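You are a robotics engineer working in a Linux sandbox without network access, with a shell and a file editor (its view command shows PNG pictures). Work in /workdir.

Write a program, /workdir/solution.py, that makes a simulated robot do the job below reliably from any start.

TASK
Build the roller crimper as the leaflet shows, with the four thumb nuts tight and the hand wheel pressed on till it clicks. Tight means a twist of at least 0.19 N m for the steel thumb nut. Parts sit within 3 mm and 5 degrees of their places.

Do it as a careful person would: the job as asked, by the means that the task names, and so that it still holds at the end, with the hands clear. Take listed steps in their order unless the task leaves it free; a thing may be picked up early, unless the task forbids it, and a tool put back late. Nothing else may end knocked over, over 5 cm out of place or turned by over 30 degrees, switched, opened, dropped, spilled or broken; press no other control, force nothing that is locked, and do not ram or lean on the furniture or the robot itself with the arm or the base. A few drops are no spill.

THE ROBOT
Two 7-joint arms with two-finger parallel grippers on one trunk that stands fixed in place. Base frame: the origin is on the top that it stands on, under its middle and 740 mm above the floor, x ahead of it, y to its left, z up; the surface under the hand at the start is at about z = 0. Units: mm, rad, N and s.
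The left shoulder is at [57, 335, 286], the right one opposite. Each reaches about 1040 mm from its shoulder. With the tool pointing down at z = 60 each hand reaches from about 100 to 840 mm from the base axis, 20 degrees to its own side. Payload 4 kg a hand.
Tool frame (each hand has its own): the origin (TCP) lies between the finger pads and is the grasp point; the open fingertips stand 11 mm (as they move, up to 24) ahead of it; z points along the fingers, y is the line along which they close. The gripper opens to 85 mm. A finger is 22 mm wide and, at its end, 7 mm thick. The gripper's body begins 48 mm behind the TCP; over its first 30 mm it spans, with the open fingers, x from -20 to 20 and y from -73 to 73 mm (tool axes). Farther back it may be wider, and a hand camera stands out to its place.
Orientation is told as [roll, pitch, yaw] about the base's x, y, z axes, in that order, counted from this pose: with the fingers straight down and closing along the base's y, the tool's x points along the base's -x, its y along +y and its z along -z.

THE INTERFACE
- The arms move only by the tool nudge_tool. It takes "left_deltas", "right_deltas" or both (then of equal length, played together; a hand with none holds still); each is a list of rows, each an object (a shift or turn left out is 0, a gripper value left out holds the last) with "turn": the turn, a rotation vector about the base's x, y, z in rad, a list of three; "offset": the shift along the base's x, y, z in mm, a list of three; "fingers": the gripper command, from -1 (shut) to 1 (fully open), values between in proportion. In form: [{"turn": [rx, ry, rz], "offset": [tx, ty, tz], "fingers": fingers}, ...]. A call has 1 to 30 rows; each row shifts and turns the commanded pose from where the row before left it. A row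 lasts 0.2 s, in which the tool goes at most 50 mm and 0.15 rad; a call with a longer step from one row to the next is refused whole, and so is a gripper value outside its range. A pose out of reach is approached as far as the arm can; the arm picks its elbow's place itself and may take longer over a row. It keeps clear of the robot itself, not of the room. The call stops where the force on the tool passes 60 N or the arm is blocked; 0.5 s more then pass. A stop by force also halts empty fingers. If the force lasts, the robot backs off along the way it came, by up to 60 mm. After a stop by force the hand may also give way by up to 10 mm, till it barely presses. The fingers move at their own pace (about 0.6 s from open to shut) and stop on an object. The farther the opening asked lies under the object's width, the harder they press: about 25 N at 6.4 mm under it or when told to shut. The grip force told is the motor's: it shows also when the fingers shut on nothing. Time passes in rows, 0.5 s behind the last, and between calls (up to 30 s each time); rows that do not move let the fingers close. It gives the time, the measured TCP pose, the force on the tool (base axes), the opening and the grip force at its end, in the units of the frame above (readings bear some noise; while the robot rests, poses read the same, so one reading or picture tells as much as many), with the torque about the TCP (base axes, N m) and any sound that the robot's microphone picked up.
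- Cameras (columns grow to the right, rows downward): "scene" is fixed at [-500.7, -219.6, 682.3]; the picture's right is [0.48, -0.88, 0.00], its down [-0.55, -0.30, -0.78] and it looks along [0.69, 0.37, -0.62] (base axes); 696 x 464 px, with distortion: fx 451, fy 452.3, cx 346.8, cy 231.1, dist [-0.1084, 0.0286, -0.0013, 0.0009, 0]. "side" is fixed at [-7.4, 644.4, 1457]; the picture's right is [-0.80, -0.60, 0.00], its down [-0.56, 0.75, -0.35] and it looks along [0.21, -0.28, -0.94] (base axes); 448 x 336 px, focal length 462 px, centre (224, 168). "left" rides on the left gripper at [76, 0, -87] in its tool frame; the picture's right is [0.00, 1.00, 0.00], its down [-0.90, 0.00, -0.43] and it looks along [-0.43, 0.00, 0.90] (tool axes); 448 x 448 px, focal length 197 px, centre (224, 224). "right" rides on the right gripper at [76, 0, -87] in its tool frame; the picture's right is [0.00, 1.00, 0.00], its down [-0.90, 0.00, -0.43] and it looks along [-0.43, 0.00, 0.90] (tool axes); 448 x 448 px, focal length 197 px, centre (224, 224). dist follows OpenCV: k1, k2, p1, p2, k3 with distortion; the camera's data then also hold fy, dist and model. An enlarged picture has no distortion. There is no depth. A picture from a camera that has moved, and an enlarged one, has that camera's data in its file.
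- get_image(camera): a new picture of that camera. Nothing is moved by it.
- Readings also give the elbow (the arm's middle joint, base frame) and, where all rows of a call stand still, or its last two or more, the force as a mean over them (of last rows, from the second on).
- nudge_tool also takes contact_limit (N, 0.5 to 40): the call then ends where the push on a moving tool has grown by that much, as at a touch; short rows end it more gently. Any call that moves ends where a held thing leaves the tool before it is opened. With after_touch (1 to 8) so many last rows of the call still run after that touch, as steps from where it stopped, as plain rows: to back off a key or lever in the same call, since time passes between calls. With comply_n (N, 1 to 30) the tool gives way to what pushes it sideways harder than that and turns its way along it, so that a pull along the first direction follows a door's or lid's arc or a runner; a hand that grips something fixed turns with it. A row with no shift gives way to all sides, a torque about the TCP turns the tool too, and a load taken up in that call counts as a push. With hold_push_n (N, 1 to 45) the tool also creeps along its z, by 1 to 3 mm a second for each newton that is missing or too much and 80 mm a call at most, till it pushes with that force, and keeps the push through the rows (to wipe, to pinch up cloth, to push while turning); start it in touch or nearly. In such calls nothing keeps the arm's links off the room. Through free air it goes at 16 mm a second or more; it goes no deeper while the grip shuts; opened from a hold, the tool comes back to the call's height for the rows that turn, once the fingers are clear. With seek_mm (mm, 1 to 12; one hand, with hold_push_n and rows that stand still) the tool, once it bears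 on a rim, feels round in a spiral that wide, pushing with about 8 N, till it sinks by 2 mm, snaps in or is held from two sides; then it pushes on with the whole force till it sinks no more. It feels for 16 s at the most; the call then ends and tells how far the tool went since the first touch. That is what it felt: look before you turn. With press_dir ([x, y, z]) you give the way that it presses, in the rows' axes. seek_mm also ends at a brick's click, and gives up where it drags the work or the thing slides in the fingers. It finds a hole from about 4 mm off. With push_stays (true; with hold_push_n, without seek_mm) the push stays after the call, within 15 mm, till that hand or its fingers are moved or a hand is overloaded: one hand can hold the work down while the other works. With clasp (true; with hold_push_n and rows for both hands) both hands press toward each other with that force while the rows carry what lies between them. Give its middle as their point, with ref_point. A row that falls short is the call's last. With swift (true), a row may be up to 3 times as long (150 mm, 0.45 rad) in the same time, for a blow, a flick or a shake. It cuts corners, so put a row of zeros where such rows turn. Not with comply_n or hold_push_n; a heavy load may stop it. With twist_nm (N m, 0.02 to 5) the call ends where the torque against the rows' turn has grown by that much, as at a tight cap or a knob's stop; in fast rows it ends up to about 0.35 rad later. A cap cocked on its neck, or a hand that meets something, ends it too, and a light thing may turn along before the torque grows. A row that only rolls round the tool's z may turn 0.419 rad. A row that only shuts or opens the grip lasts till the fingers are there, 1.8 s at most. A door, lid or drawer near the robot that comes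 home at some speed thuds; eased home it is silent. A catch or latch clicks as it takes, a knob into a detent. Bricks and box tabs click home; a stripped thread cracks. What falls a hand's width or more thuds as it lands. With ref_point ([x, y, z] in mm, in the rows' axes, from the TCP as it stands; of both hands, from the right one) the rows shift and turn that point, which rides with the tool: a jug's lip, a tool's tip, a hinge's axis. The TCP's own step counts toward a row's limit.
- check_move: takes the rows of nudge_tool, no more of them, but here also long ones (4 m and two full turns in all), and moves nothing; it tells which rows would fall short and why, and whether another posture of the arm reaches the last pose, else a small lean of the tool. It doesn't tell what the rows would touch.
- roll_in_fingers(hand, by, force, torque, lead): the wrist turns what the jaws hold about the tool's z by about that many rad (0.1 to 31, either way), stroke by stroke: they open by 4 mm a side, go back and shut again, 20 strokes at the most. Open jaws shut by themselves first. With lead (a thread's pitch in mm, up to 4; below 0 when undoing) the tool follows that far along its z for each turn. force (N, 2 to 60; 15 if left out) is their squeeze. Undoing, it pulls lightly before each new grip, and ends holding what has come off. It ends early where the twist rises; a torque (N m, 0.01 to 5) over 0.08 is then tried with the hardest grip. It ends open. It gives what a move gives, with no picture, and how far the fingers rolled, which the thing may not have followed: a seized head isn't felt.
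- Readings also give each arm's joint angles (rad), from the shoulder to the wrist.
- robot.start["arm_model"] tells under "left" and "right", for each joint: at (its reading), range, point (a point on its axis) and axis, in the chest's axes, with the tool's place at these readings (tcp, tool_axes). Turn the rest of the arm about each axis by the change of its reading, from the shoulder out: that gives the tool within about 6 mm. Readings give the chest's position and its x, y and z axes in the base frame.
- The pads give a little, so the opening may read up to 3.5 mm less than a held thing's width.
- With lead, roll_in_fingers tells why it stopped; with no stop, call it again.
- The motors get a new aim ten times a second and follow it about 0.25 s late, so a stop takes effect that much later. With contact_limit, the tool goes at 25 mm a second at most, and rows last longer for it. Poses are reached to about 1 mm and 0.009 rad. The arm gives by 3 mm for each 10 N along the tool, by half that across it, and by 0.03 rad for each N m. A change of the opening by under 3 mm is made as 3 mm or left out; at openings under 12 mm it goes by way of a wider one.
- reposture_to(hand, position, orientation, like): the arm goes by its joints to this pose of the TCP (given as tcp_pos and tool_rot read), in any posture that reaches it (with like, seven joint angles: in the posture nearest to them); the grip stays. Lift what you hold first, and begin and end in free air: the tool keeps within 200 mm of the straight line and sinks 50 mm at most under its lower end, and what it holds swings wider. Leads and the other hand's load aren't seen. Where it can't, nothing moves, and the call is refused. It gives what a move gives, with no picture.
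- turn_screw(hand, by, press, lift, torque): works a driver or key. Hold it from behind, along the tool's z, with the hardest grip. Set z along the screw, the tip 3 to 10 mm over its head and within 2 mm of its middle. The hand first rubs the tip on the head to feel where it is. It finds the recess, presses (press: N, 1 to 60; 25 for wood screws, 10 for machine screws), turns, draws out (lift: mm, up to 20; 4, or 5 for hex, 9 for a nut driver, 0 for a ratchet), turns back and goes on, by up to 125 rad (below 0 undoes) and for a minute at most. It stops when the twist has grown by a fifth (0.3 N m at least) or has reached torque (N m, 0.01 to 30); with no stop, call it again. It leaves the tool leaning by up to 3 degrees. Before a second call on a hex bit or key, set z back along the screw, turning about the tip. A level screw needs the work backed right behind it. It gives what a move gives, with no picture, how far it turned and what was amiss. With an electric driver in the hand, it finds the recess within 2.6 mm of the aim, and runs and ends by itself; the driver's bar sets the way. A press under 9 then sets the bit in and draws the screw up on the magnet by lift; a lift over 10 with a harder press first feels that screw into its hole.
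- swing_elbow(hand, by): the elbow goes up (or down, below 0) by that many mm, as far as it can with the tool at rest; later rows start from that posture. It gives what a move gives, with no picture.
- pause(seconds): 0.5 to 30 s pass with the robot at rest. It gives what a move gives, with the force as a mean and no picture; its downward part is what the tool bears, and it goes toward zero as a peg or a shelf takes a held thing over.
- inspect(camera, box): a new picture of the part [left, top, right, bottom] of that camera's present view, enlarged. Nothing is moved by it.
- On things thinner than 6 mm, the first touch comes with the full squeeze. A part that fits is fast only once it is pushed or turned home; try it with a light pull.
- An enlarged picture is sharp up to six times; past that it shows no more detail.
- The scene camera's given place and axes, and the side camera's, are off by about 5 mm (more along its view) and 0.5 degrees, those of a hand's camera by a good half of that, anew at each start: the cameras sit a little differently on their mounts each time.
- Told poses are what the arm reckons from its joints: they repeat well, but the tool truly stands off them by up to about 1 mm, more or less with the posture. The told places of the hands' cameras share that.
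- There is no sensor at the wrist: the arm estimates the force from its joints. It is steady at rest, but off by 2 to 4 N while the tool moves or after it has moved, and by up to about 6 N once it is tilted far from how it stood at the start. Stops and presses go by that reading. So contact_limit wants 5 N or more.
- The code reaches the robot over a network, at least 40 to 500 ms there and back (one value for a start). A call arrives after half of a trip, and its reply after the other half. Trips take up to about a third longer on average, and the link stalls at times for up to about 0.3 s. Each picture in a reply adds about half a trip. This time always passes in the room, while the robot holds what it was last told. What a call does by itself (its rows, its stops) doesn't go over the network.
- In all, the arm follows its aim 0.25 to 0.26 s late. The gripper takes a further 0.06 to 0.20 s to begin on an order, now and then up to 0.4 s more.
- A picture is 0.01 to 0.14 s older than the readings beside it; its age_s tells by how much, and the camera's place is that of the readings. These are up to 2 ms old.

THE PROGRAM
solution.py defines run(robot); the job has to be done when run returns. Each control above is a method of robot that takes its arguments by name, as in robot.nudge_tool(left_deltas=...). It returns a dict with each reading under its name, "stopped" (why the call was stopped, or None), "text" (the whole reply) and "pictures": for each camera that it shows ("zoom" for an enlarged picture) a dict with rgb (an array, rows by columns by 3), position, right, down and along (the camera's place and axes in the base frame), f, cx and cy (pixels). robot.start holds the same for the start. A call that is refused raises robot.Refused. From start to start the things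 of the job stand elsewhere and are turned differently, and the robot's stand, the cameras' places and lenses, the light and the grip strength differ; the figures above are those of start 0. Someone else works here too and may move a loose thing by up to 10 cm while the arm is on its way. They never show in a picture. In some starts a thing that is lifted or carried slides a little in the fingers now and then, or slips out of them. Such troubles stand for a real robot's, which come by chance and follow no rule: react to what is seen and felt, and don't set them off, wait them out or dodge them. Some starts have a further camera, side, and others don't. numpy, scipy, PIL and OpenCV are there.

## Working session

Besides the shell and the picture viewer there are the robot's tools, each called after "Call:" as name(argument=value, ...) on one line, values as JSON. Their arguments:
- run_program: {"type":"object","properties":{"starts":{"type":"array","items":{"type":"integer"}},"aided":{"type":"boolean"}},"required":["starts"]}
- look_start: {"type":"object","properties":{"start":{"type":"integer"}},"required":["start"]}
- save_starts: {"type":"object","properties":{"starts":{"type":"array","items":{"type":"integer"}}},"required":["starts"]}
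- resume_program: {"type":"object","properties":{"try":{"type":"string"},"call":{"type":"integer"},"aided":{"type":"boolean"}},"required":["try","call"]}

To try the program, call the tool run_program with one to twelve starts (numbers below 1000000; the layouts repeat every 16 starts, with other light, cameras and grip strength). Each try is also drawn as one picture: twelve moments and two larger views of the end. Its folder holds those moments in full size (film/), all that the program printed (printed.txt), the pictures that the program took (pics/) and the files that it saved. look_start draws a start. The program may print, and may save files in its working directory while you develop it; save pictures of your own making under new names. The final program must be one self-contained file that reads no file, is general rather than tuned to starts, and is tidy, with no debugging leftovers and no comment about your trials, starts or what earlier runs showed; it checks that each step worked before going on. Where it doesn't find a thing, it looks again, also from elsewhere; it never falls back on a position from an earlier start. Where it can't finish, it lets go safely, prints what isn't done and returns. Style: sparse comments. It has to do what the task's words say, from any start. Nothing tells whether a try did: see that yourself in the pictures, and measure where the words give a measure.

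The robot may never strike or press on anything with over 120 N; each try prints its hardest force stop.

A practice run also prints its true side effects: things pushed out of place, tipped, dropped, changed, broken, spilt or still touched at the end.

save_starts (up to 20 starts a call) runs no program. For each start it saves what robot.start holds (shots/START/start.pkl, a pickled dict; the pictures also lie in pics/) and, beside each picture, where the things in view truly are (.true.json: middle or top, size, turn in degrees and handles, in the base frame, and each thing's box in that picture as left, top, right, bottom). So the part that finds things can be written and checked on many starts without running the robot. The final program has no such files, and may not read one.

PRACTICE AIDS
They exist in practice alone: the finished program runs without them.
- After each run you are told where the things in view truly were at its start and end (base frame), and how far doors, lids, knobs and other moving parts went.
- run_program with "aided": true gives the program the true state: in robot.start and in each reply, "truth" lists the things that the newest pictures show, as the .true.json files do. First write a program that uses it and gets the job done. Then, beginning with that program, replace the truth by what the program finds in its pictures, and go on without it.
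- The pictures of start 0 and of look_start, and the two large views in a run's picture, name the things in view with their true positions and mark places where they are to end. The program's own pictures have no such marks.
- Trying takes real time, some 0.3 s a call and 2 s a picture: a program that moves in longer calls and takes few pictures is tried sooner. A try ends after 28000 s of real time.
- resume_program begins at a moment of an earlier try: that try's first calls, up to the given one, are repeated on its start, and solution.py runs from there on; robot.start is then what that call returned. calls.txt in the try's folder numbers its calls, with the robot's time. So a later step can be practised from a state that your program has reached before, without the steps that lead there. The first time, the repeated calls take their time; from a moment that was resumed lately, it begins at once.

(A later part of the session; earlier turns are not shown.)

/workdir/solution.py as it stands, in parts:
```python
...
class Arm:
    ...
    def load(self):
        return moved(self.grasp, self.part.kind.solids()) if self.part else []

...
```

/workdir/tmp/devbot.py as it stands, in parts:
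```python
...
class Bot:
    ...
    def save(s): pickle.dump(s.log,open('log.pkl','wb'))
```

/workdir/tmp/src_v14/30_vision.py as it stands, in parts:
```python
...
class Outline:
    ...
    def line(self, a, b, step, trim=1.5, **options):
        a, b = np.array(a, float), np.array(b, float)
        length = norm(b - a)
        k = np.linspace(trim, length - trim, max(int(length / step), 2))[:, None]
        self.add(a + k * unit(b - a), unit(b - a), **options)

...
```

Call:
run_program(starts=[524,525,526,527,528,529,530,531,532,533,534,535])

```text
start 524: the program ran to its end; ended at 1652 s after 465 calls; force stops 0; side effects: none; picture: runs/080_start524/film.png
truly, at the start (base frame, mm): lower bearing block middle [178.0, 109.0, 13.0], turned 24.0 degrees; lower bearing block middle [469.0, -39.0, 13.0], turned 65.0 degrees; plain roller middle [384.0, 353.0, 23.0], turned -92.0 degrees; double bearing block middle [462.0, -99.0, 15.0], turned -72.0 degrees; double bearing block middle [106.0, -133.0, 15.0], turned 77.0 degrees; drive roller middle [358.0, 405.0, 23.0], turned -90.0 degrees; bearing cap middle [607.0, -235.0, 14.0], turned 93.0 degrees; bearing cap middle [253.0, -207.0, 14.0], turned 140.0 degrees; spring bush middle [361.0, -196.0, 8.0], turned -178.0 degrees; spring bush middle [315.0, -321.0, 8.0], turned -160.0 degrees; spring bush middle [205.0, -283.0, 8.0], turned -130.0 degrees; spring bush middle [272.0, -53.0, 8.0], turned 156.0 degrees; feed table middle [450.0, 501.0, 20.0], turned 14.0 degrees; depth stop middle [261.0, 595.0, 26.0], turned -10.0 degrees; steel thumb nut middle [262.0, -296.0, 7.0], turned -124.0 degrees; steel thumb nut middle [198.0, 3.0, 7.0], turned -11.0 degrees
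truly, at the end (base frame, mm): lower bearing block middle [367.0, 27.0, 23.0], turned -90.0 degrees; lower bearing block middle [367.0, 272.0, 23.0], turned 90.0 degrees; plain roller middle [367.0, 150.0, 36.0], turned -180.0 degrees; double bearing block middle [367.0, 27.0, 51.0], turned -90.0 degrees; double bearing block middle [367.0, 272.0, 51.0], turned 90.0 degrees; drive roller middle [368.0, 140.0, 66.0], turned 180.0 degrees; bearing cap middle [367.0, 28.0, 80.0], turned 90.0 degrees; bearing cap middle [367.0, 272.0, 80.0], turned -90.0 degrees; spring bush middle [392.0, 272.0, 102.0], turned -124.0 degrees; spring bush middle [392.0, 28.0, 102.0], turned -130.0 degrees; spring bush middle [342.0, 272.0, 102.0], turned -119.0 degrees; spring bush middle [342.0, 27.0, 102.0], turned 164.0 degrees; feed table middle [312.0, 150.0, 30.0], turned -90.0 degrees; depth stop middle [412.0, 150.0, 36.0], turned -90.0 degrees; steel thumb nut middle [342.0, 28.0, 117.0], turned -123.0 degrees; steel thumb nut middle [392.0, 272.0, 117.0], turned 6.0 degrees
The roller crimper is built.

start 525: the program ran to its end; ended at 1956 s after 535 calls; force stops 0; side effects: none; picture: runs/080_start525/film.png
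truly, at the start (base frame, mm): lower bearing block middle [165.0, 293.0, 13.0], turned 150.0 degrees; lower bearing block middle [233.0, 5.0, 13.0], turned -114.0 degrees; plain roller middle [333.0, 414.0, 23.0], turned -90.0 degrees; double bearing block middle [247.0, -178.0, 15.0], turned -146.0 degrees; double bearing block middle [181.0, 91.0, 15.0], turned -116.0 degrees; drive roller middle [249.0, 491.0, 23.0], turned -97.0 degrees; bearing cap middle [15.0, -109.0, 14.0], turned 58.0 degrees; bearing cap middle [95.0, -145.0, 14.0], turned -43.0 degrees; spring bush middle [367.0, -91.0, 8.0], turned 33.0 degrees; spring bush middle [353.0, -47.0, 8.0], turned -68.0 degrees; spring bush middle [421.0, 54.0, 8.0], turned 144.0 degrees; spring bush middle [382.0, -299.0, 8.0], turned 34.0 degrees; feed table middle [175.0, 572.0, 20.0], turned 178.0 degrees; depth stop middle [440.0, 626.0, 26.0], turned 161.0 degrees; steel thumb nut middle [414.0, -226.0, 7.0], turned -179.0 degrees; steel thumb nut middle [360.0, 1.0, 7.0], turned 117.0 degrees
truly, at the end (base frame, mm): lower bearing block middle [318.0, 322.0, 23.0], turned -90.0 degrees; lower bearing block middle [317.0, 77.0, 23.0], turned -90.0 degrees; plain roller middle [318.0, 200.0, 36.0], turned 180.0 degrees; double bearing block middle [318.0, 77.0, 51.0], turned -90.0 degrees; double bearing block middle [318.0, 322.0, 51.0], turned -90.0 degrees; drive roller middle [317.0, 190.0, 66.0], turned -180.0 degrees; bearing cap middle [318.0, 78.0, 80.0], turned 90.0 degrees; bearing cap middle [317.0, 322.0, 80.0], turned -90.0 degrees; spring bush middle [293.0, 78.0, 102.0], turned 43.0 degrees; spring bush middle [342.0, 322.0, 102.0], turned -18.0 degrees; spring bush middle [342.0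, 78.0, 102.0], turned 155.0 degrees; spring bush middle [292.0, 321.0, 102.0], turned 104.0 degrees; feed table middle [264.0, 200.0, 30.0], turned 90.0 degrees; depth stop middle [362.0, 200.0, 36.0], turned 90.0 degrees; steel thumb nut middle [342.0, 322.0, 117.0], turned -103.0 degrees; steel thumb nut middle [342.0, 78.0, 117.0], turned 108.0 degrees
Trying again: the spring bush could not be picked up where it lay.
Trying again: the thumb nut slipped out of the fingers.
The roller crimper is built.

start 526: the program ran to its end; ended at 1779 s after 501 calls; force stops 0; side effects: none; picture: runs/080_start526/film.png
truly, at the start (base frame, mm): lower bearing block middle [478.0, -264.0, 13.0], turned 94.0 degrees; lower bearing block middle [240.0, 184.0, 13.0], turned 102.0 degrees; plain roller middle [362.0, 361.0, 23.0], turned -91.0 degrees; double bearing block middle [399.0, -373.0, 15.0], turned 138.0 degrees; double bearing block middle [430.0, -200.0, 15.0], turned -81.0 degrees; drive roller middle [397.0, 425.0, 23.0], turned -88.0 degrees; bearing cap middle [533.0, -182.0, 14.0], turned -141.0 degrees; bearing cap middle [80.0, -220.0, 14.0], turned -2.0 degrees; spring bush middle [490.0, -91.0, 8.0], turned 90.0 degrees; spring bush middle [194.0, 119.0, 8.0], turned -30.0 degrees; spring bush middle [484.0, 222.0, 8.0], turned -18.0 degrees; spring bush middle [373.0, -112.0, 8.0], turned 121.0 degrees; feed table middle [394.0, 504.0, 20.0], turned -2.0 degrees; depth stop middle [219.0, 583.0, 26.0], turned 72.0 degrees; steel thumb nut middle [367.0, -38.0, 7.0], turned 104.0 degrees; steel thumb nut middle [316.0, -113.0, 7.0], turned 41.0 degrees
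truly, at the end (base frame, mm): lower bearing block middle [367.0, 273.0, 23.0], turned 90.0 degrees; lower bearing block middle [368.0, 27.0, 23.0], turned 90.0 degrees; plain roller middle [367.0, 150.0, 36.0], turned -180.0 degrees; double bearing block middle [367.0, 273.0, 51.0], turned 90.0 degrees; double bearing block middle [369.0, 27.0, 51.0], turned -90.0 degrees; drive roller middle [368.0, 140.0, 66.0], turned -180.0 degrees; bearing cap middle [366.0, 272.0, 80.0], turned -90.0 degrees; bearing cap middle [368.0, 28.0, 80.0], turned -90.0 degrees; spring bush middle [394.0, 28.0, 102.0], turned 102.0 degrees; spring bush middle [341.0, 272.0, 102.0], turned -40.0 degrees; spring bush middle [391.0, 272.0, 102.0], turned 7.0 degrees; spring bush middle [343.0, 28.0, 102.0], turned 152.0 degrees; feed table middle [313.0, 150.0, 30.0], turned -90.0 degrees; depth stop middle [413.0, 150.0, 36.0], turned -90.0 degrees; steel thumb nut middle [342.0, 272.0, 117.0], turned 143.0 degrees; steel thumb nut middle [392.0, 272.0, 117.0], turned 62.0 degrees
Trying again: the lower bearing block could not be picked up where it lay.
Trying again: the spring bush slipped out of the fingers.
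The roller crimper is built.

start 527: the program ran to its end; ended at 2023 s after 501 calls; force stops 0; side effects: none; picture: runs/080_start527/film.png
truly, at the start (base frame, mm): lower bearing block middle [424.0, -125.0, 13.0], turned -82.0 degrees; lower bearing block middle [633.0, -90.0, 13.0], turned -93.0 degrees; plain roller middle [333.0, 334.0, 23.0], turned -91.0 degrees; double bearing block middle [516.0, -120.0, 15.0], turned 53.0 degrees; double bearing block middle [221.0, 154.0, 15.0], turned 2.0 degrees; drive roller middle [449.0, 439.0, 23.0], turned -89.0 degrees; bearing cap middle [431.0, -43.0, 14.0], turned -44.0 degrees; bearing cap middle [374.0, -303.0, 14.0], turned -104.0 degrees; spring bush middle [273.0, -33.0, 8.0], turned 166.0 degrees; spring bush middle [449.0, -202.0, 8.0], turned 74.0 degrees; spring bush middle [488.0, -29.0, 8.0], turned 165.0 degrees; spring bush middle [491.0, 77.0, 8.0], turned 159.0 degrees; feed table middle [380.0, 506.0, 20.0], turned 3.0 degrees; depth stop middle [473.0, 572.0, 26.0], turned 6.0 degrees; steel thumb nut middle [272.0, -167.0, 7.0], turned 37.0 degrees; steel thumb nut middle [138.0, 107.0, 7.0], turned -8.0 degrees
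truly, at the end (base frame, mm): lower bearing block middle [366.0, 27.0, 23.0], turned -90.0 degrees; lower bearing block middle [368.0, 272.0, 23.0], turned 90.0 degrees; plain roller middle [367.0, 147.0, 36.0], turned 0.0 degrees; double bearing block middle [368.0, 272.0, 51.0], turned 90.0 degrees; double bearing block middle [366.0, 27.0, 51.0], turned -90.0 degrees; drive roller middle [367.0, 140.0, 66.0], turned 180.0 degrees; bearing cap middle [366.0, 28.0, 80.0], turned -90.0 degrees; bearing cap middle [368.0, 272.0, 80.0], turned -90.0 degrees; spring bush middle [393.0, 272.0, 102.0], turned -144.0 degrees; spring bush middle [392.0, 27.0, 102.0], turned 152.0 degrees; spring bush middle [341.0, 28.0, 102.0], turned 168.0 degrees; feed table middle [313.0, 149.0, 30.0], turned -91.0 degrees; depth stop middle [412.0, 150.0, 36.0], turned -90.0 degrees; steel thumb nut middle [393.0, 272.0, 117.0], turned 57.0 degrees; steel thumb nut middle [343.0, 272.0, 117.0], turned -42.0 degrees; steel thumb nut middle [391.0, 28.0, 117.0], turned 29.0 degrees
Trying again: the lower bearing block could not be picked up where it lay.
The roller crimper is built.

start 528: the program ran to its end; ended at 1821 s after 503 calls; force stops 0; side effects: none; picture: runs/080_start528/film.png
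truly, at the start (base frame, mm): lower bearing block middle [84.0, 67.0, 13.0], turned 91.0 degrees; lower bearing block middle [289.0, -310.0, 13.0], turned -86.0 degrees; plain roller middle [482.0, 266.0, 23.0], turned -135.0 degrees; double bearing block middle [210.0, -29.0, 15.0], turned -49.0 degrees; double bearing block middle [181.0, 153.0, 15.0], turned 70.0 degrees; drive roller middle [585.0, 280.0, 23.0], turned -133.0 degrees; bearing cap middle [484.0, 67.0, 14.0], turned 143.0 degrees; bearing cap middle [56.0, -150.0, 14.0], turned -1.0 degrees; spring bush middle [22.0, 163.0, 8.0], turned -7.0 degrees; spring bush middle [37.0, -245.0, 8.0], turned 126.0 degrees; spring bush middle [-53.0, -183.0, 8.0], turned -48.0 degrees; spring bush middle [95.0, -37.0, 8.0], turned -28.0 degrees; feed table middle [475.0, 500.0, 20.0], turned -133.0 degrees; depth stop middle [732.0, 396.0, 26.0], turned 54.0 degrees; steel thumb nut middle [-96.0, 0.0, 7.0], turned -41.0 degrees; steel thumb nut middle [-72.0, 105.0, 7.0], turned -161.0 degrees
truly, at the end (base frame, mm): lower bearing block middle [453.0, 216.0, 23.0], turned -135.0 degrees; lower bearing block middle [280.0, 42.0, 23.0], turned 45.0 degrees; plain roller middle [366.0, 129.0, 36.0], turned -45.0 degrees; double bearing block middle [280.0, 41.0, 51.0], turned 45.0 degrees; double bearing block middle [453.0, 215.0, 51.0], turned 45.0 degrees; drive roller middle [359.0, 122.0, 66.0], turned 135.0 degrees; bearing cap middle [280.0, 43.0, 80.0], turned -135.0 degrees; bearing cap middle [452.0, 215.0, 80.0], turned 45.0 degrees; spring bush middle [470.0, 197.0, 102.0], turned -121.0 degrees; spring bush middle [262.0, 60.0, 102.0], turned 11.0 degrees; spring bush middle [298.0, 24.0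, 102.0], turned 37.0 degrees; spring bush middle [434.0, 233.0, 102.0], turned -1.0 degrees; feed table middle [328.0, 166.0, 30.0], turned -135.0 degrees; depth stop middle [398.0, 96.0, 36.0], turned 45.0 degrees; steel thumb nut middle [262.0, 60.0, 117.0], turned 148.0 degrees; steel thumb nut middle [298.0, 25.0, 117.0], turned 175.0 degrees
Trying again: the thumb nut could not be picked up where it lay.
The roller crimper is built.

start 529: the program ran to its end; ended at 1812 s after 458 calls; force stops 0; side effects: none; picture: runs/080_start529/film.png
truly, at the start (base frame, mm): lower bearing block middle [493.0, 192.0, 13.0], turned -171.0 degrees; lower bearing block middle [487.0, -26.0, 13.0], turned -2.0 degrees; plain roller middle [364.0, 346.0, 23.0], turned -86.0 degrees; double bearing block middle [160.0, -135.0, 15.0], turned 165.0 degrees; double bearing block middle [173.0, 96.0, 15.0], turned 105.0 degrees; drive roller middle [432.0, 420.0, 23.0], turned -87.0 degrees; bearing cap middle [95.0, -236.0, 14.0], turned 163.0 degrees; bearing cap middle [412.0, -176.0, 14.0], turned 1.0 degrees; spring bush middle [410.0, -81.0, 8.0], turned 32.0 degrees; spring bush middle [221.0, -267.0, 8.0], turned 122.0 degrees; spring bush middle [491.0, 61.0, 8.0], turned 50.0 degrees; spring bush middle [508.0, -356.0, 8.0], turned 9.0 degrees; feed table middle [349.0, 525.0, 20.0], turned 179.0 degrees; depth stop middle [487.0, 658.0, 26.0], turned 18.0 degrees; steel thumb nut middle [310.0, -255.0, 7.0], turned 159.0 degrees; steel thumb nut middle [432.0, -382.0, 7.0], turned -37.0 degrees
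truly, at the end (base frame, mm): lower bearing block middle [368.0, 273.0, 23.0], turned 90.0 degrees; lower bearing block middle [368.0, 28.0, 23.0], turned -90.0 degrees; plain roller middle [368.0, 151.0, 36.0], turned -180.0 degrees; double bearing block middle [368.0, 273.0, 51.0], turned -90.0 degrees; double bearing block middle [367.0, 28.0, 51.0], turned 90.0 degrees; drive roller middle [368.0, 139.0, 66.0], turned 180.0 degrees; bearing cap middle [367.0, 28.0, 80.0], turned 89.0 degrees; bearing cap middle [367.0, 272.0, 80.0], turned 90.0 degrees; spring bush middle [392.0, 272.0, 102.0], turned 63.0 degrees; spring bush middle [342.0, 272.0, 102.0], turned -166.0 degrees; spring bush middle [392.0, 28.0, 102.0], turned 39.0 degrees; spring bush middle [343.0, 28.0, 102.0], turned 60.0 degrees; feed table middle [313.0, 150.0, 30.0], turned 90.0 degrees; depth stop middle [413.0, 150.0, 36.0], turned -90.0 degrees; steel thumb nut middle [393.0, 272.0, 117.0], turned -178.0 degrees; steel thumb nut middle [343.0, 28.0, 117.0], turned -1.0 degrees
The roller crimper is built.

start 530: the program ran to its end; ended at 2072 s after 624 calls; force stops 0; side effects: none; picture: runs/080_start530/film.png
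truly, at the start (base frame, mm): lower bearing block middle [180.0, -86.0, 13.0], turned -49.0 degrees; lower bearing block middle [494.0, -191.0, 13.0], turned -61.0 degrees; plain roller middle [296.0, 334.0, 23.0], turned -86.0 degrees; double bearing block middle [242.0, -327.0, 15.0], turned 70.0 degrees; double bearing block middle [486.0, -20.0, 15.0], turned -151.0 degrees; drive roller middle [380.0, 420.0, 23.0], turned -87.0 degrees; bearing cap middle [352.0, -284.0, 14.0], turned 62.0 degrees; bearing cap middle [543.0, -265.0, 14.0], turned -32.0 degrees; spring bush middle [437.0, -122.0, 8.0], turned -145.0 degrees; spring bush middle [230.0, 49.0, 8.0], turned 64.0 degrees; spring bush middle [484.0, -134.0, 8.0], turned -153.0 degrees; spring bush middle [196.0, -177.0, 8.0], turned 37.0 degrees; feed table middle [366.0, 491.0, 20.0], turned -1.0 degrees; depth stop middle [383.0, 648.0, 26.0], turned -70.0 degrees; steel thumb nut middle [111.0, -170.0, 7.0], turned 0.0 degrees; steel thumb nut middle [246.0, -103.0, 7.0], turned 30.0 degrees
truly, at the end (base frame, mm): lower bearing block middle [368.0, 273.0, 23.0], turned 90.0 degrees; lower bearing block middle [368.0, 28.0, 23.0], turned -90.0 degrees; plain roller middle [368.0, 150.0, 36.0], turned 0.0 degrees; double bearing block middle [368.0, 28.0, 51.0], turned 90.0 degrees; double bearing block middle [368.0, 273.0, 51.0], turned -90.0 degrees; drive roller middle [368.0, 141.0, 66.0], turned 180.0 degrees; bearing cap middle [368.0, 273.0, 80.0], turned 90.0 degrees; bearing cap middle [368.0, 28.0, 80.0], turned -90.0 degrees; spring bush middle [342.0, 272.0, 102.0], turned -115.0 degrees; spring bush middle [393.0, 273.0, 102.0], turned 113.0 degrees; spring bush middle [393.0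, 28.0, 102.0], turned -146.0 degrees; spring bush middle [343.0, 28.0, 102.0], turned 68.0 degrees; feed table middle [313.0, 150.0, 30.0], turned -90.0 degrees; depth stop middle [413.0, 150.0, 36.0], turned 90.0 degrees; steel thumb nut middle [342.0, 272.0, 117.0], turned -33.0 degrees; steel thumb nut middle [392.0, 272.0, 117.0], turned 59.0 degrees
Trying again: the plain roller could not be picked up where it lay.
Trying again: the plain roller is out of reach.
Trying again: the double bearing block could not be picked up where it lay.
Trying again: the bearing cap slipped out of the fingers.
Trying again: the spring bush could not be picked up where it lay.
The roller crimper is built.

start 531: the program ran to its end; ended at 1869 s after 486 calls; force stops 0; side effects: none; picture: runs/080_start531/film.png
truly, at the start (base frame, mm): lower bearing block middle [163.0, -280.0, 13.0], turned 25.0 degrees; lower bearing block middle [113.0, -30.0, 13.0], turned -93.0 degrees; plain roller middle [266.0, 344.0, 23.0], turned -98.0 degrees; double bearing block middle [105.0, 144.0, 15.0], turned -138.0 degrees; double bearing block middle [386.0, -286.0, 15.0], turned -32.0 degrees; drive roller middle [318.0, 417.0, 23.0], turned -93.0 degrees; bearing cap middle [133.0, -181.0, 14.0], turned -69.0 degrees; bearing cap middle [544.0, -116.0, 14.0], turned -123.0 degrees; spring bush middle [291.0, -79.0, 8.0], turned 105.0 degrees; spring bush middle [245.0, -69.0, 8.0], turned -33.0 degrees; spring bush middle [460.0, -164.0, 8.0], turned 16.0 degrees; feed table middle [211.0, 633.0, 20.0], turned -177.0 degrees; depth stop middle [113.0, 496.0, 26.0], turned -2.0 degrees; steel thumb nut middle [36.0, -177.0, 7.0], turned 112.0 degrees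; steel thumb nut middle [342.0, -65.0, 7.0], turned -98.0 degrees; steel thumb nut middle [283.0, -287.0, 7.0], turned -108.0 degrees
truly, at the end (base frame, mm): lower bearing block middle [268.0, 272.0, 23.0], turned -90.0 degrees; lower bearing block middle [268.0, 27.0, 23.0], turned -90.0 degrees; plain roller middle [267.0, 150.0, 36.0], turned 180.0 degrees; double bearing block middle [268.0, 272.0, 51.0], turned 90.0 degrees; double bearing block middle [267.0, 27.0, 51.0], turned -90.0 degrees; drive roller middle [268.0, 141.0, 66.0], turned 180.0 degrees; bearing cap middle [267.0, 28.0, 80.0], turned -90.0 degrees; bearing cap middle [268.0, 272.0, 80.0], turned 90.0 degrees; spring bush middle [292.0, 28.0, 102.0], turned 114.0 degrees; spring bush middle [243.0, 272.0, 102.0], turned -3.0 degrees; spring bush middle [242.0, 28.0, 102.0], turned 9.0 degrees; feed table middle [213.0, 150.0, 30.0], turned 89.0 degrees; depth stop middle [313.0, 150.0, 36.0], turned -90.0 degrees; steel thumb nut middle [293.0, 272.0, 117.0], turned -104.0 degrees; steel thumb nut middle [243.0, 272.0, 117.0], turned -89.0 degrees; steel thumb nut middle [242.0, 28.0, 117.0], turned -122.0 degrees
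The roller crimper is built.

start 532: the program ran to its end; ended at 2018 s after 530 calls; force stops 0; side effects: none; picture: runs/080_start532/film.png
truly, at the start (base frame, mm): lower bearing block middle [132.0, -208.0, 13.0], turned -21.0 degrees; lower bearing block middle [196.0, 63.0, 13.0], turned 57.0 degrees; plain roller middle [377.0, 340.0, 23.0], turned -90.0 degrees; double bearing block middle [548.0, -314.0, 15.0], turned 39.0 degrees; double bearing block middle [582.0, -186.0, 15.0], turned -47.0 degrees; drive roller middle [422.0, 434.0, 23.0], turned -88.0 degrees; bearing cap middle [483.0, -231.0, 14.0], turned -178.0 degrees; bearing cap middle [189.0, -59.0, 14.0], turned 50.0 degrees; spring bush middle [496.0, 106.0, 8.0], turned -47.0 degrees; spring bush middle [345.0, -154.0, 8.0], turned 69.0 degrees; spring bush middle [165.0, -306.0, 8.0], turned -150.0 degrees; spring bush middle [299.0, -96.0, 8.0], turned 161.0 degrees; feed table middle [368.0, 492.0, 20.0], turned 0.0 degrees; depth stop middle [351.0, 598.0, 26.0], turned -18.0 degrees; steel thumb nut middle [376.0, -43.0, 7.0], turned -153.0 degrees; steel thumb nut middle [243.0, -147.0, 7.0], turned 136.0 degrees
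truly, at the end (base frame, mm): lower bearing block middle [367.0, 272.0, 23.0], turned -90.0 degrees; lower bearing block middle [367.0, 28.0, 23.0], turned -90.0 degrees; plain roller middle [367.0, 150.0, 36.0], turned 180.0 degrees; double bearing block middle [367.0, 272.0, 51.0], turned 90.0 degrees; double bearing block middle [367.0, 27.0, 51.0], turned -90.0 degrees; drive roller middle [367.0, 140.0, 66.0], turned 180.0 degrees; bearing cap middle [367.0, 28.0, 80.0], turned 90.0 degrees; bearing cap middle [367.0, 272.0, 80.0], turned 90.0 degrees; spring bush middle [342.0, 28.0, 102.0], turned -37.0 degrees; spring bush middle [392.0, 271.0, 102.0], turned 120.0 degrees; spring bush middle [342.0, 272.0, 102.0], turned -140.0 degrees; spring bush middle [392.0, 28.0, 102.0], turned 169.0 degrees; feed table middle [313.0, 150.0, 30.0], turned -90.0 degrees; depth stop middle [412.0, 150.0, 36.0], turned 90.0 degrees; steel thumb nut middle [392.0, 272.0, 117.0], turned -133.0 degrees; steel thumb nut middle [342.0, 28.0, 117.0], turned 142.0 degrees
Trying again: the bearing cap could not be picked up where it lay.
Trying again: the depth stop slipped out of the fingers.
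Trying again: the depth stop slipped out of the fingers.
The roller crimper is built.

start 533: the program ran to its end; ended at 1800 s after 459 calls; force stops 0; side effects: none; picture: runs/080_start533/film.png
truly, at the start (base frame, mm): lower bearing block middle [379.0, -390.0, 13.0], turned 11.0 degrees; lower bearing block middle [334.0, -283.0, 13.0], turned 160.0 degrees; plain roller middle [372.0, 334.0, 23.0], turned -93.0 degrees; double bearing block middle [206.0, -332.0, 15.0], turned -83.0 degrees; double bearing block middle [514.0, -276.0, 15.0], turned 68.0 degrees; drive roller middle [364.0, 437.0, 23.0], turned -91.0 degrees; bearing cap middle [212.0, -92.0, 14.0], turned -96.0 degrees; bearing cap middle [637.0, -128.0, 14.0], turned -29.0 degrees; spring bush middle [487.0, 93.0, 8.0], turned 14.0 degrees; spring bush middle [426.0, -98.0, 8.0], turned -167.0 degrees; spring bush middle [461.0, -72.0, 8.0], turned 76.0 degrees; spring bush middle [248.0, -226.0, 8.0], turned 108.0 degrees; feed table middle [368.0, 492.0, 20.0], turned 0.0 degrees; depth stop middle [392.0, 624.0, 26.0], turned 114.0 degrees; steel thumb nut middle [240.0, 54.0, 7.0], turned 174.0 degrees; steel thumb nut middle [370.0, -149.0, 7.0], turned 148.0 degrees
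truly, at the end (base frame, mm): lower bearing block middle [368.0, 27.0, 23.0], turned 90.0 degrees; lower bearing block middle [368.0, 273.0, 23.0], turned -90.0 degrees; plain roller middle [368.0, 150.0, 36.0], turned -180.0 degrees; double bearing block middle [368.0, 273.0, 51.0], turned -90.0 degrees; double bearing block middle [368.0, 27.0, 51.0], turned 90.0 degrees; drive roller middle [368.0, 139.0, 66.0], turned -180.0 degrees; bearing cap middle [368.0, 271.0, 80.0], turned -90.0 degrees; bearing cap middle [368.0, 28.0, 80.0], turned 90.0 degrees; spring bush middle [393.0, 28.0, 102.0], turned 4.0 degrees; spring bush middle [392.0, 272.0, 102.0], turned -135.0 degrees; spring bush middle [343.0, 272.0, 102.0], turned 107.0 degrees; spring bush middle [343.0, 28.0, 102.0], turned 137.0 degrees; feed table middle [314.0, 150.0, 30.0], turned -90.0 degrees; depth stop middle [413.0, 151.0, 36.0], turned -90.0 degrees; steel thumb nut middle [393.0, 272.0, 117.0], turned -165.0 degrees; steel thumb nut middle [393.0, 28.0, 117.0], turned 134.0 degrees
The roller crimper is built.

start 534: the program ran to its end; ended at 1828 s after 517 calls; force stops 0; side effects: none; picture: runs/080_start534/film.png
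truly, at the start (base frame, mm): lower bearing block middle [92.0, 139.0, 13.0], turned -82.0 degrees; lower bearing block middle [185.0, 238.0, 13.0], turned 39.0 degrees; plain roller middle [479.0, 305.0, 23.0], turned -137.0 degrees; double bearing block middle [106.0, -172.0, 15.0], turned 96.0 degrees; double bearing block middle [158.0, -44.0, 15.0], turned 130.0 degrees; drive roller middle [597.0, 274.0, 23.0], turned -139.0 degrees; bearing cap middle [-118.0, -45.0, 14.0], turned 31.0 degrees; bearing cap middle [301.0, -257.0, 14.0], turned 67.0 degrees; spring bush middle [275.0, -31.0, 8.0], turned -99.0 degrees; spring bush middle [252.0, -288.0, 8.0], turned -41.0 degrees; spring bush middle [255.0, -199.0, 8.0], turned -140.0 degrees; spring bush middle [372.0, -19.0, 8.0], turned -81.0 degrees; feed table middle [591.0, 371.0, 20.0], turned -42.0 degrees; depth stop middle [724.0, 399.0, 26.0], turned -107.0 degrees; steel thumb nut middle [4.0, 173.0, 7.0], turned 156.0 degrees; steel thumb nut middle [83.0, -92.0, 7.0], turned -174.0 degrees
truly, at the end (base frame, mm): lower bearing block middle [279.0, 42.0, 23.0], turned 45.0 degrees; lower bearing block middle [453.0, 215.0, 23.0], turned -135.0 degrees; plain roller middle [366.0, 128.0, 36.0], turned -45.0 degrees; double bearing block middle [453.0, 215.0, 51.0], turned 45.0 degrees; double bearing block middle [279.0, 42.0, 51.0], turned -135.0 degrees; drive roller middle [359.0, 121.0, 66.0], turned 135.0 degrees; bearing cap middle [279.0, 42.0, 80.0], turned 45.0 degrees; bearing cap middle [452.0, 215.0, 80.0], turned 45.0 degrees; spring bush middle [434.0, 232.0, 102.0], turned -33.0 degrees; spring bush middle [297.0, 25.0, 102.0], turned -18.0 degrees; spring bush middle [262.0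, 60.0, 102.0], turned -116.0 degrees; spring bush middle [470.0, 197.0, 102.0], turned -76.0 degrees; feed table middle [327.0, 166.0, 30.0], turned 45.0 degrees; depth stop middle [397.0, 96.0, 36.0], turned -135.0 degrees; steel thumb nut middle [297.0, 25.0, 117.0], turned 18.0 degrees; steel thumb nut middle [470.0, 197.0, 117.0], turned -114.0 degrees
Trying again: the bearing cap could not be picked up where it lay.
Trying again: the bearing cap slipped out of the fingers.
The roller crimper is built.

start 535: the program ran to its end; ended at 1832 s after 518 calls; force stops 0; side effects: none; picture: runs/080_start535/film.png
truly, at the start (base frame, mm): lower bearing block middle [219.0, 0.0, 13.0], turned -171.0 degrees; lower bearing block middle [132.0, 245.0, 13.0], turned 138.0 degrees; plain roller middle [309.0, 393.0, 23.0], turned -90.0 degrees; double bearing block middle [440.0, 149.0, 15.0], turned 151.0 degrees; double bearing block middle [4.0, -113.0, 15.0], turned -152.0 degrees; drive roller middle [366.0, 460.0, 23.0], turned -93.0 degrees; bearing cap middle [174.0, -328.0, 14.0], turned -142.0 degrees; bearing cap middle [227.0, -96.0, 14.0], turned -19.0 degrees; spring bush middle [531.0, -59.0, 8.0], turned 161.0 degrees; spring bush middle [434.0, 346.0, 8.0], turned -32.0 degrees; spring bush middle [372.0, -72.0, 8.0], turned 175.0 degrees; spring bush middle [475.0, -80.0, 8.0], turned -10.0 degrees; feed table middle [343.0, 540.0, 20.0], turned -13.0 degrees; depth stop middle [336.0, 650.0, 26.0], turned -148.0 degrees; steel thumb nut middle [438.0, 73.0, 7.0], turned 95.0 degrees; steel thumb nut middle [234.0, -370.0, 7.0], turned 69.0 degrees
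truly, at the end (base frame, mm): lower bearing block middle [318.0, 77.0, 23.0], turned -90.0 degrees; lower bearing block middle [318.0, 322.0, 23.0], turned -90.0 degrees; plain roller middle [318.0, 200.0, 36.0], turned 180.0 degrees; double bearing block middle [318.0, 77.0, 51.0], turned 90.0 degrees; double bearing block middle [318.0, 322.0, 51.0], turned -90.0 degrees; drive roller middle [318.0, 189.0, 66.0], turned -180.0 degrees; bearing cap middle [318.0, 321.0, 80.0], turned -90.0 degrees; bearing cap middle [318.0, 78.0, 80.0], turned 90.0 degrees; spring bush middle [293.0, 321.0, 102.0], turned 131.0 degrees; spring bush middle [343.0, 322.0, 102.0], turned -46.0 degrees; spring bush middle [343.0, 78.0, 102.0], turned -176.0 degrees; spring bush middle [293.0, 78.0, 102.0], turned -20.0 degrees; feed table middle [264.0, 200.0, 30.0], turned -90.0 degrees; depth stop middle [363.0, 200.0, 36.0], turned 90.0 degrees; steel thumb nut middle [342.0, 78.0, 117.0], turned 73.0 degrees; steel thumb nut middle [343.0, 322.0, 117.0], turned 151.0 degrees
Trying again: the thumb nut slipped out of the fingers.
The roller crimper is built.
```

```bash
cd /workdir && cmp solution.py runs/080_start527/solution.py && python3 - <<'E'
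from PIL import Image, ImageDraw
import glob, os, json, numpy as np
V=Image.new('RGB',(4*400,3*250))
for i,s in enumerate(range(524,536)):
    d=f'runs/080_start{s}'
    im=Image.open(sorted(glob.glob(d+'/film/*.png'))[-1]).convert('RGB').crop((140,30,500,255)).resize((400,250),Image.LANCZOS); ImageDraw.Draw(im).text((5,5),str(s),fill='black'); V.paste(im,(400*(i%4),250*(i//4)))
V.save('tmp/b.png')
fs=[f for f in sorted(glob.glob('runs/080_start527/pics/*_zoom.png')) if np.hypot(*(np.array(json.load(open(f[:-4]+'.json'))['position'][:2])-(367,150)))<260]
print(len(fs)); fs=fs[-48:]
W=Image.new('RGB',(8*200,6*200))
for i,f in enumerate(fs):
    im=Image.open(f).convert('RGB').resize((200,200)); ImageDraw.Draw(im).text((3,3),os.path.basename(f)[:3],fill='cyan'); W.paste(im,(200*(i%8),200*(i//8)))
W.save('tmp/a.png')
E
```

```text
62
```

View /workdir/tmp/b.png

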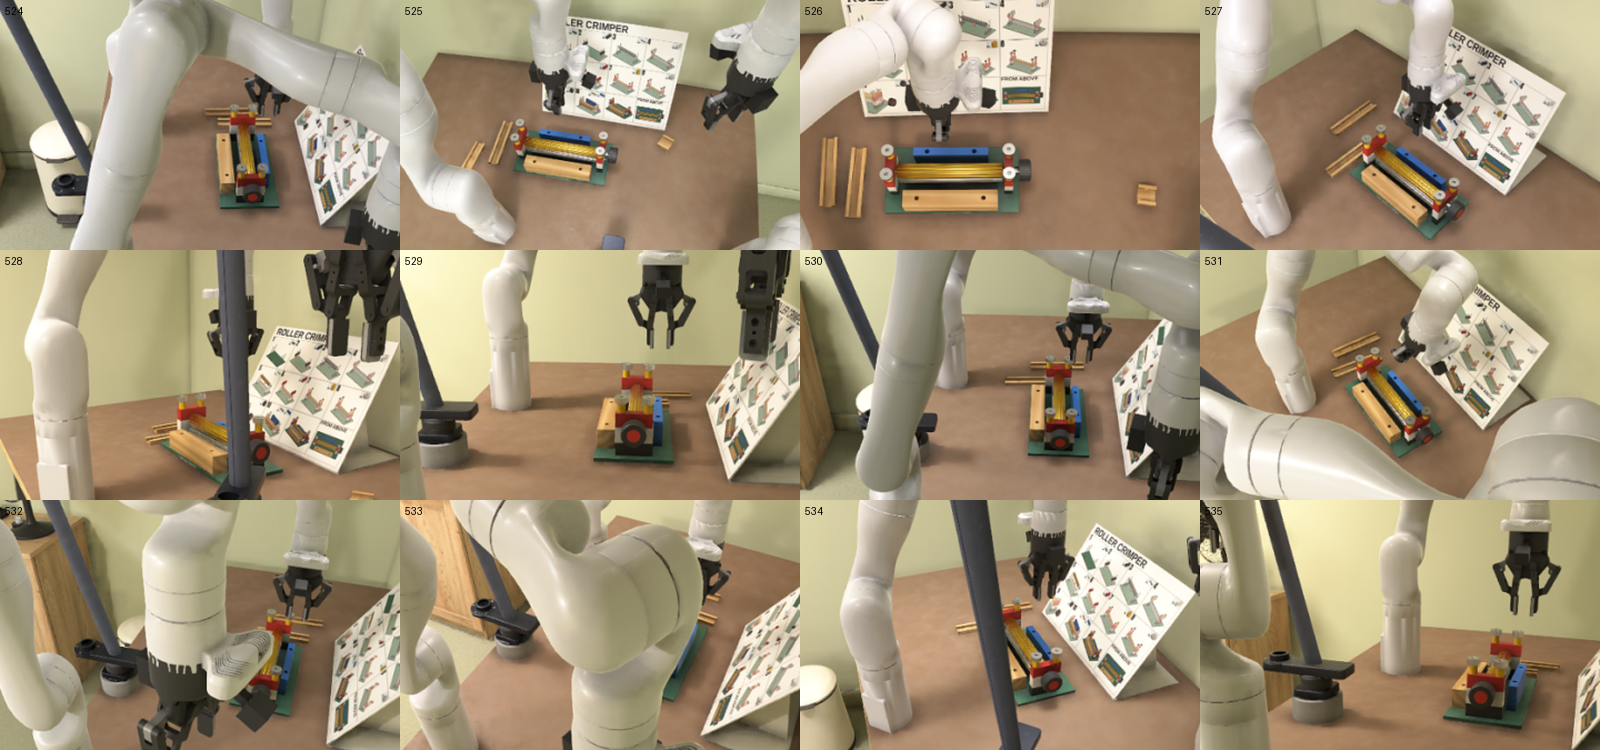

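View /workdir/tmp/a.png

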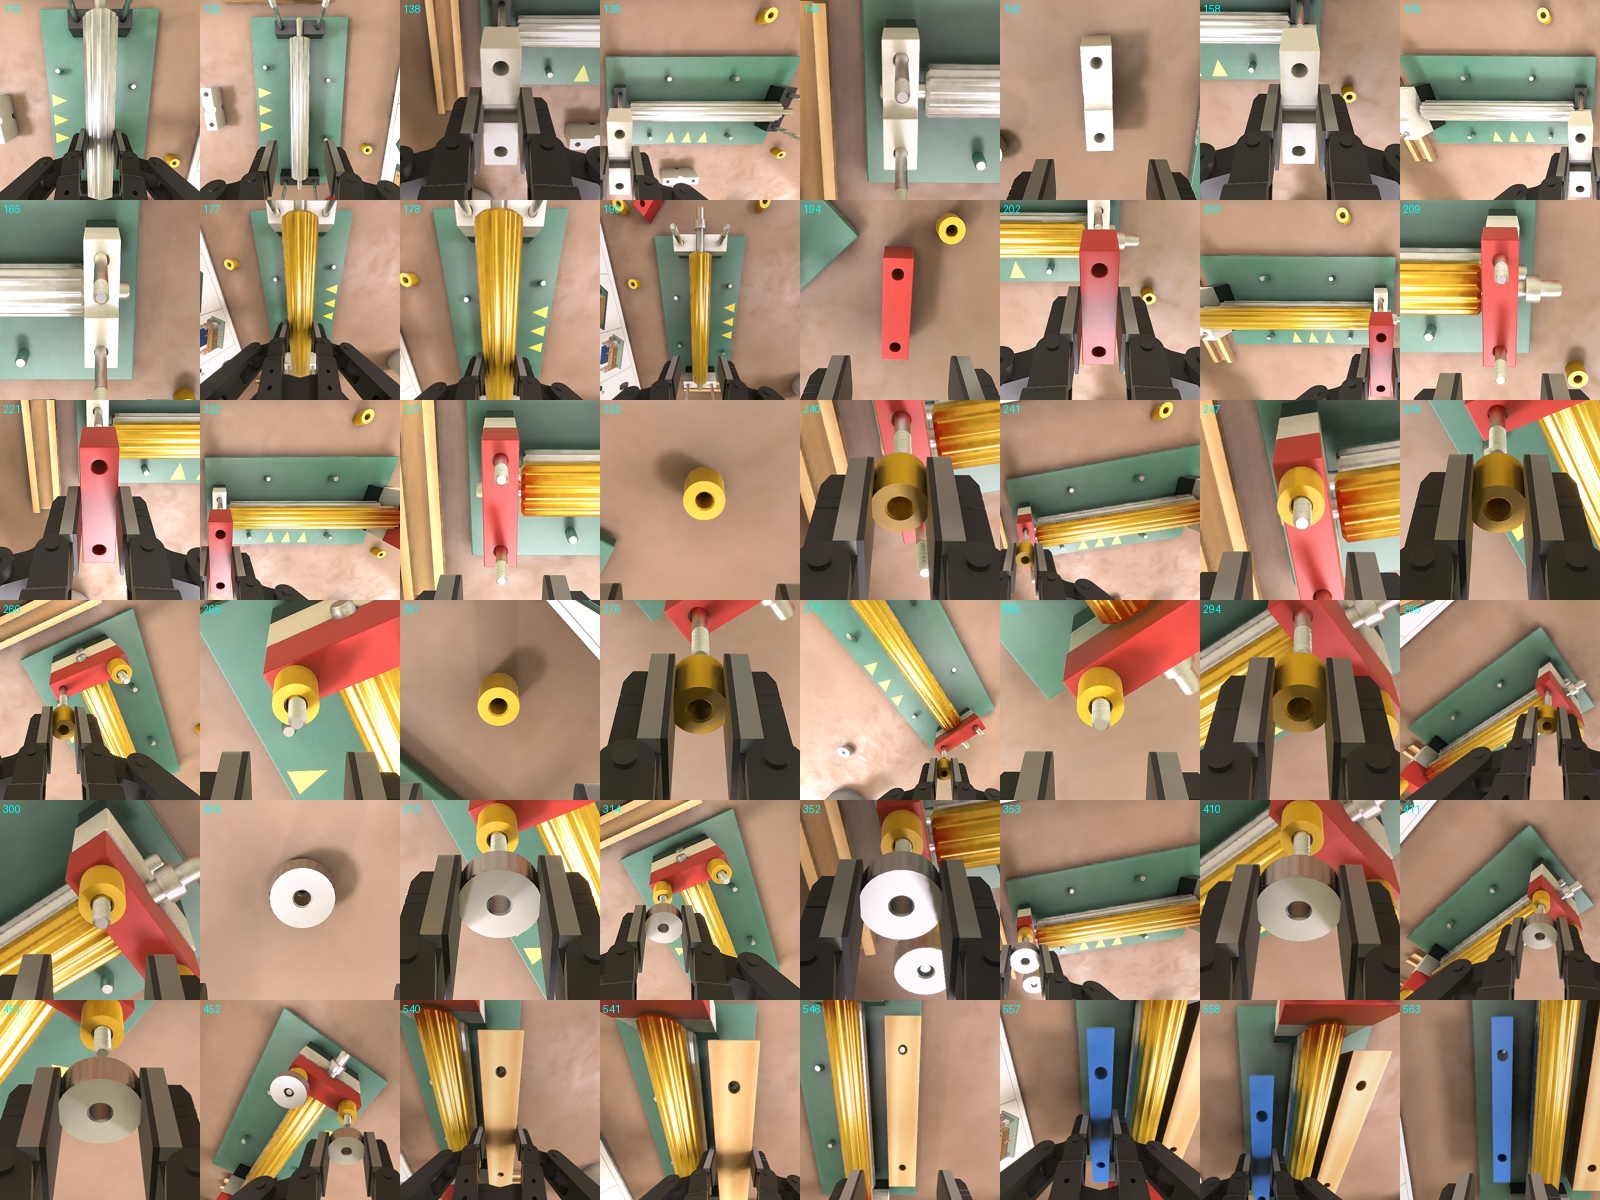

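```bash
cd /workdir && python3 - <<'E'
import json, numpy as np, cv2
from PIL import Image, ImageDraw
# plate frame from the listed end positions of the nuts
ends=[(146,-1,272.0),(165,1,27.6)]
W=Image.new('RGB',(1500,750))
for n,(k,s,y0) in enumerate(ends):
    j=json.load(open(f'runs/080_start527/pics/{k}_zoom.json')); im=np.array(Image.open(f'runs/080_start527/pics/{k}_zoom.png').convert('RGB'))
    R=np.array([j['right'],j['down'],j['along']]); 
    # rectify the level z=51 (top of the plain roller): u along the roller, 25 px per mm
    ys=y0+s*9+np.linspace(15,-15,750); xs=367+np.linspace(15,-15,750)
    P=np.stack([*np.meshgrid(xs,ys,indexing='ij'),np.full((750,750),45.)],-1)
    L=(P-j['position'])@R.T; u=j['cx']+j['f']*L[...,0]/L[...,2]; v=j['cy']+j['f']*L[...,1]/L[...,2]
    r=Image.fromarray(cv2.remap(im,u.astype('f4'),v.astype('f4'),cv2.INTER_CUBIC)); d=ImageDraw.Draw(r)
    for m in range(-15,16): d.line([(375+25*m,0),(375+25*m,30 if m%5 else 60)],fill='red'); d.text((378+25*m,32),str(m),fill='blue')
    W.paste(r,(750*n,0)); print(k,j['position'],im.shape)
W.save('tmp/a.png')
E
grep -n "" runs/080_start527/calls.txt | sed -n '88,112p' | cut -d: -f2 | tr '\n' ';'
```

```text
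88 217.3 s inspect;89 217.8 s inspect;90 219.0 s nudge_tool;91 221.0 s nudge_tool;92 222.8 s nudge_tool;93 225.2 s nudge_tool;94 226.6 s nudge_tool;95 229.4 s nudge_tool;96 231.1 s nudge_tool;97 233.0 s nudge_tool;98 234.1 s nudge_tool;99 236.1 s nudge_tool;100 236.4 s inspect;101 241.8 s nudge_tool;102 247.8 s nudge_tool;103 248.0 s inspect;104 249.4 s nudge_tool;105 252.6 s nudge_tool;106 253.9 s nudge_tool;107 254.9 s nudge_tool;108 256.5 s nudge_tool;109 260.1 s nudge_tool;110 261.2 s nudge_tool;111 261.5 s inspect;112 262.0 s inspect;Traceback (most recent call last):
  File "<stdin>", line 7, in <module>
FileNotFoundError: [Errno 2] No such file or directory: 'runs/080_start527/pics/146_zoom.json'
```

View /workdir/tmp/a.png

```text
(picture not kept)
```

```bash
cd /workdir && ls runs/080_start527/pics | grep -E '^1[3-6].*png' | tr '\n' ' '; python3 - <<'E'
import json, numpy as np, cv2, glob
from PIL import Image, ImageDraw
fs=sorted(glob.glob('runs/080_start527/pics/14[4-8]_zoom.png'))[0], 'runs/080_start527/pics/165_zoom.png'
W=Image.new('RGB',(1500,750))
for n,(f,y0) in enumerate(zip(fs,(268,32))):
    j=json.load(open(f[:-4]+'.json')); im=np.array(Image.open(f).convert('RGB'))
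    R=np.array([j['right'],j['down'],j['along']])
    ys=y0+np.linspace(25,-25,750); xs=367+np.linspace(25,-25,750)
    P=np.stack([*np.meshgrid(xs,ys,indexing='ij'),np.full((750,750),42.)],-1)
    L=(P-j['position'])@R.T; u=j['cx']+j['f']*L[...,0]/L[...,2]; v=j['cy']+j['f']*L[...,1]/L[...,2]
    r=Image.fromarray(cv2.remap(im,u.astype('f4'),v.astype('f4'),cv2.INTER_CUBIC)); d=ImageDraw.Draw(r)
    for m in range(-25,26):
        d.line([(375+15*m,0),(375+15*m,15 if m%5 else 40)],fill='red')
        if m%5==0: d.text((378+15*m,28),str(y0-m),fill='blue')
    W.paste(r,(750*n,0)); print(f,j['position'])
W.save('tmp/c.png')
E
```

```text
138_zoom.png 139_zoom.png 145_zoom.png 150_zoom.png 158_zoom.png 159_zoom.png 165_zoom.png 167_zoom.png runs/080_start527/pics/145_zoom.png [445.8, 274.9, 278.8]
runs/080_start527/pics/165_zoom.png [446.1, 28.3, 278.0]
```

View /workdir/tmp/c.png

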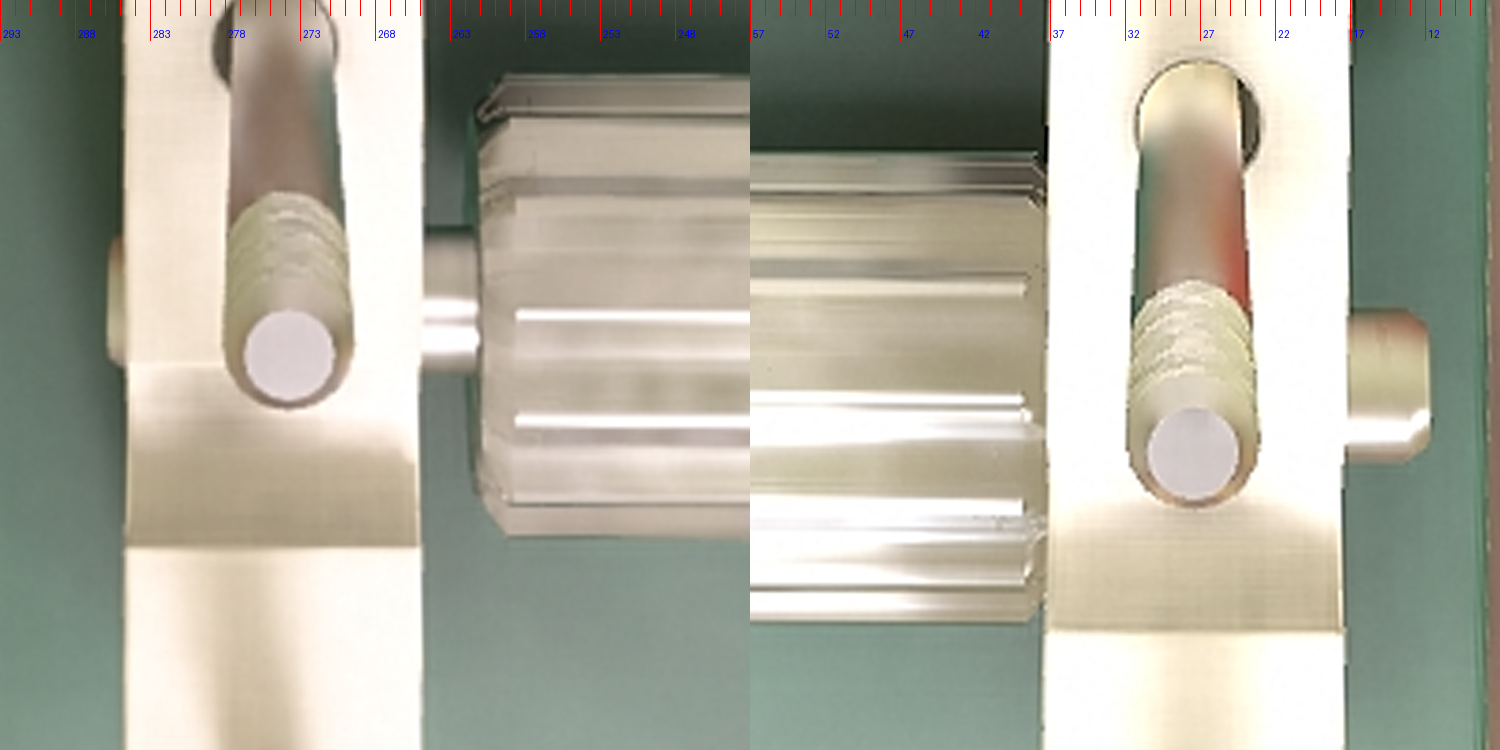

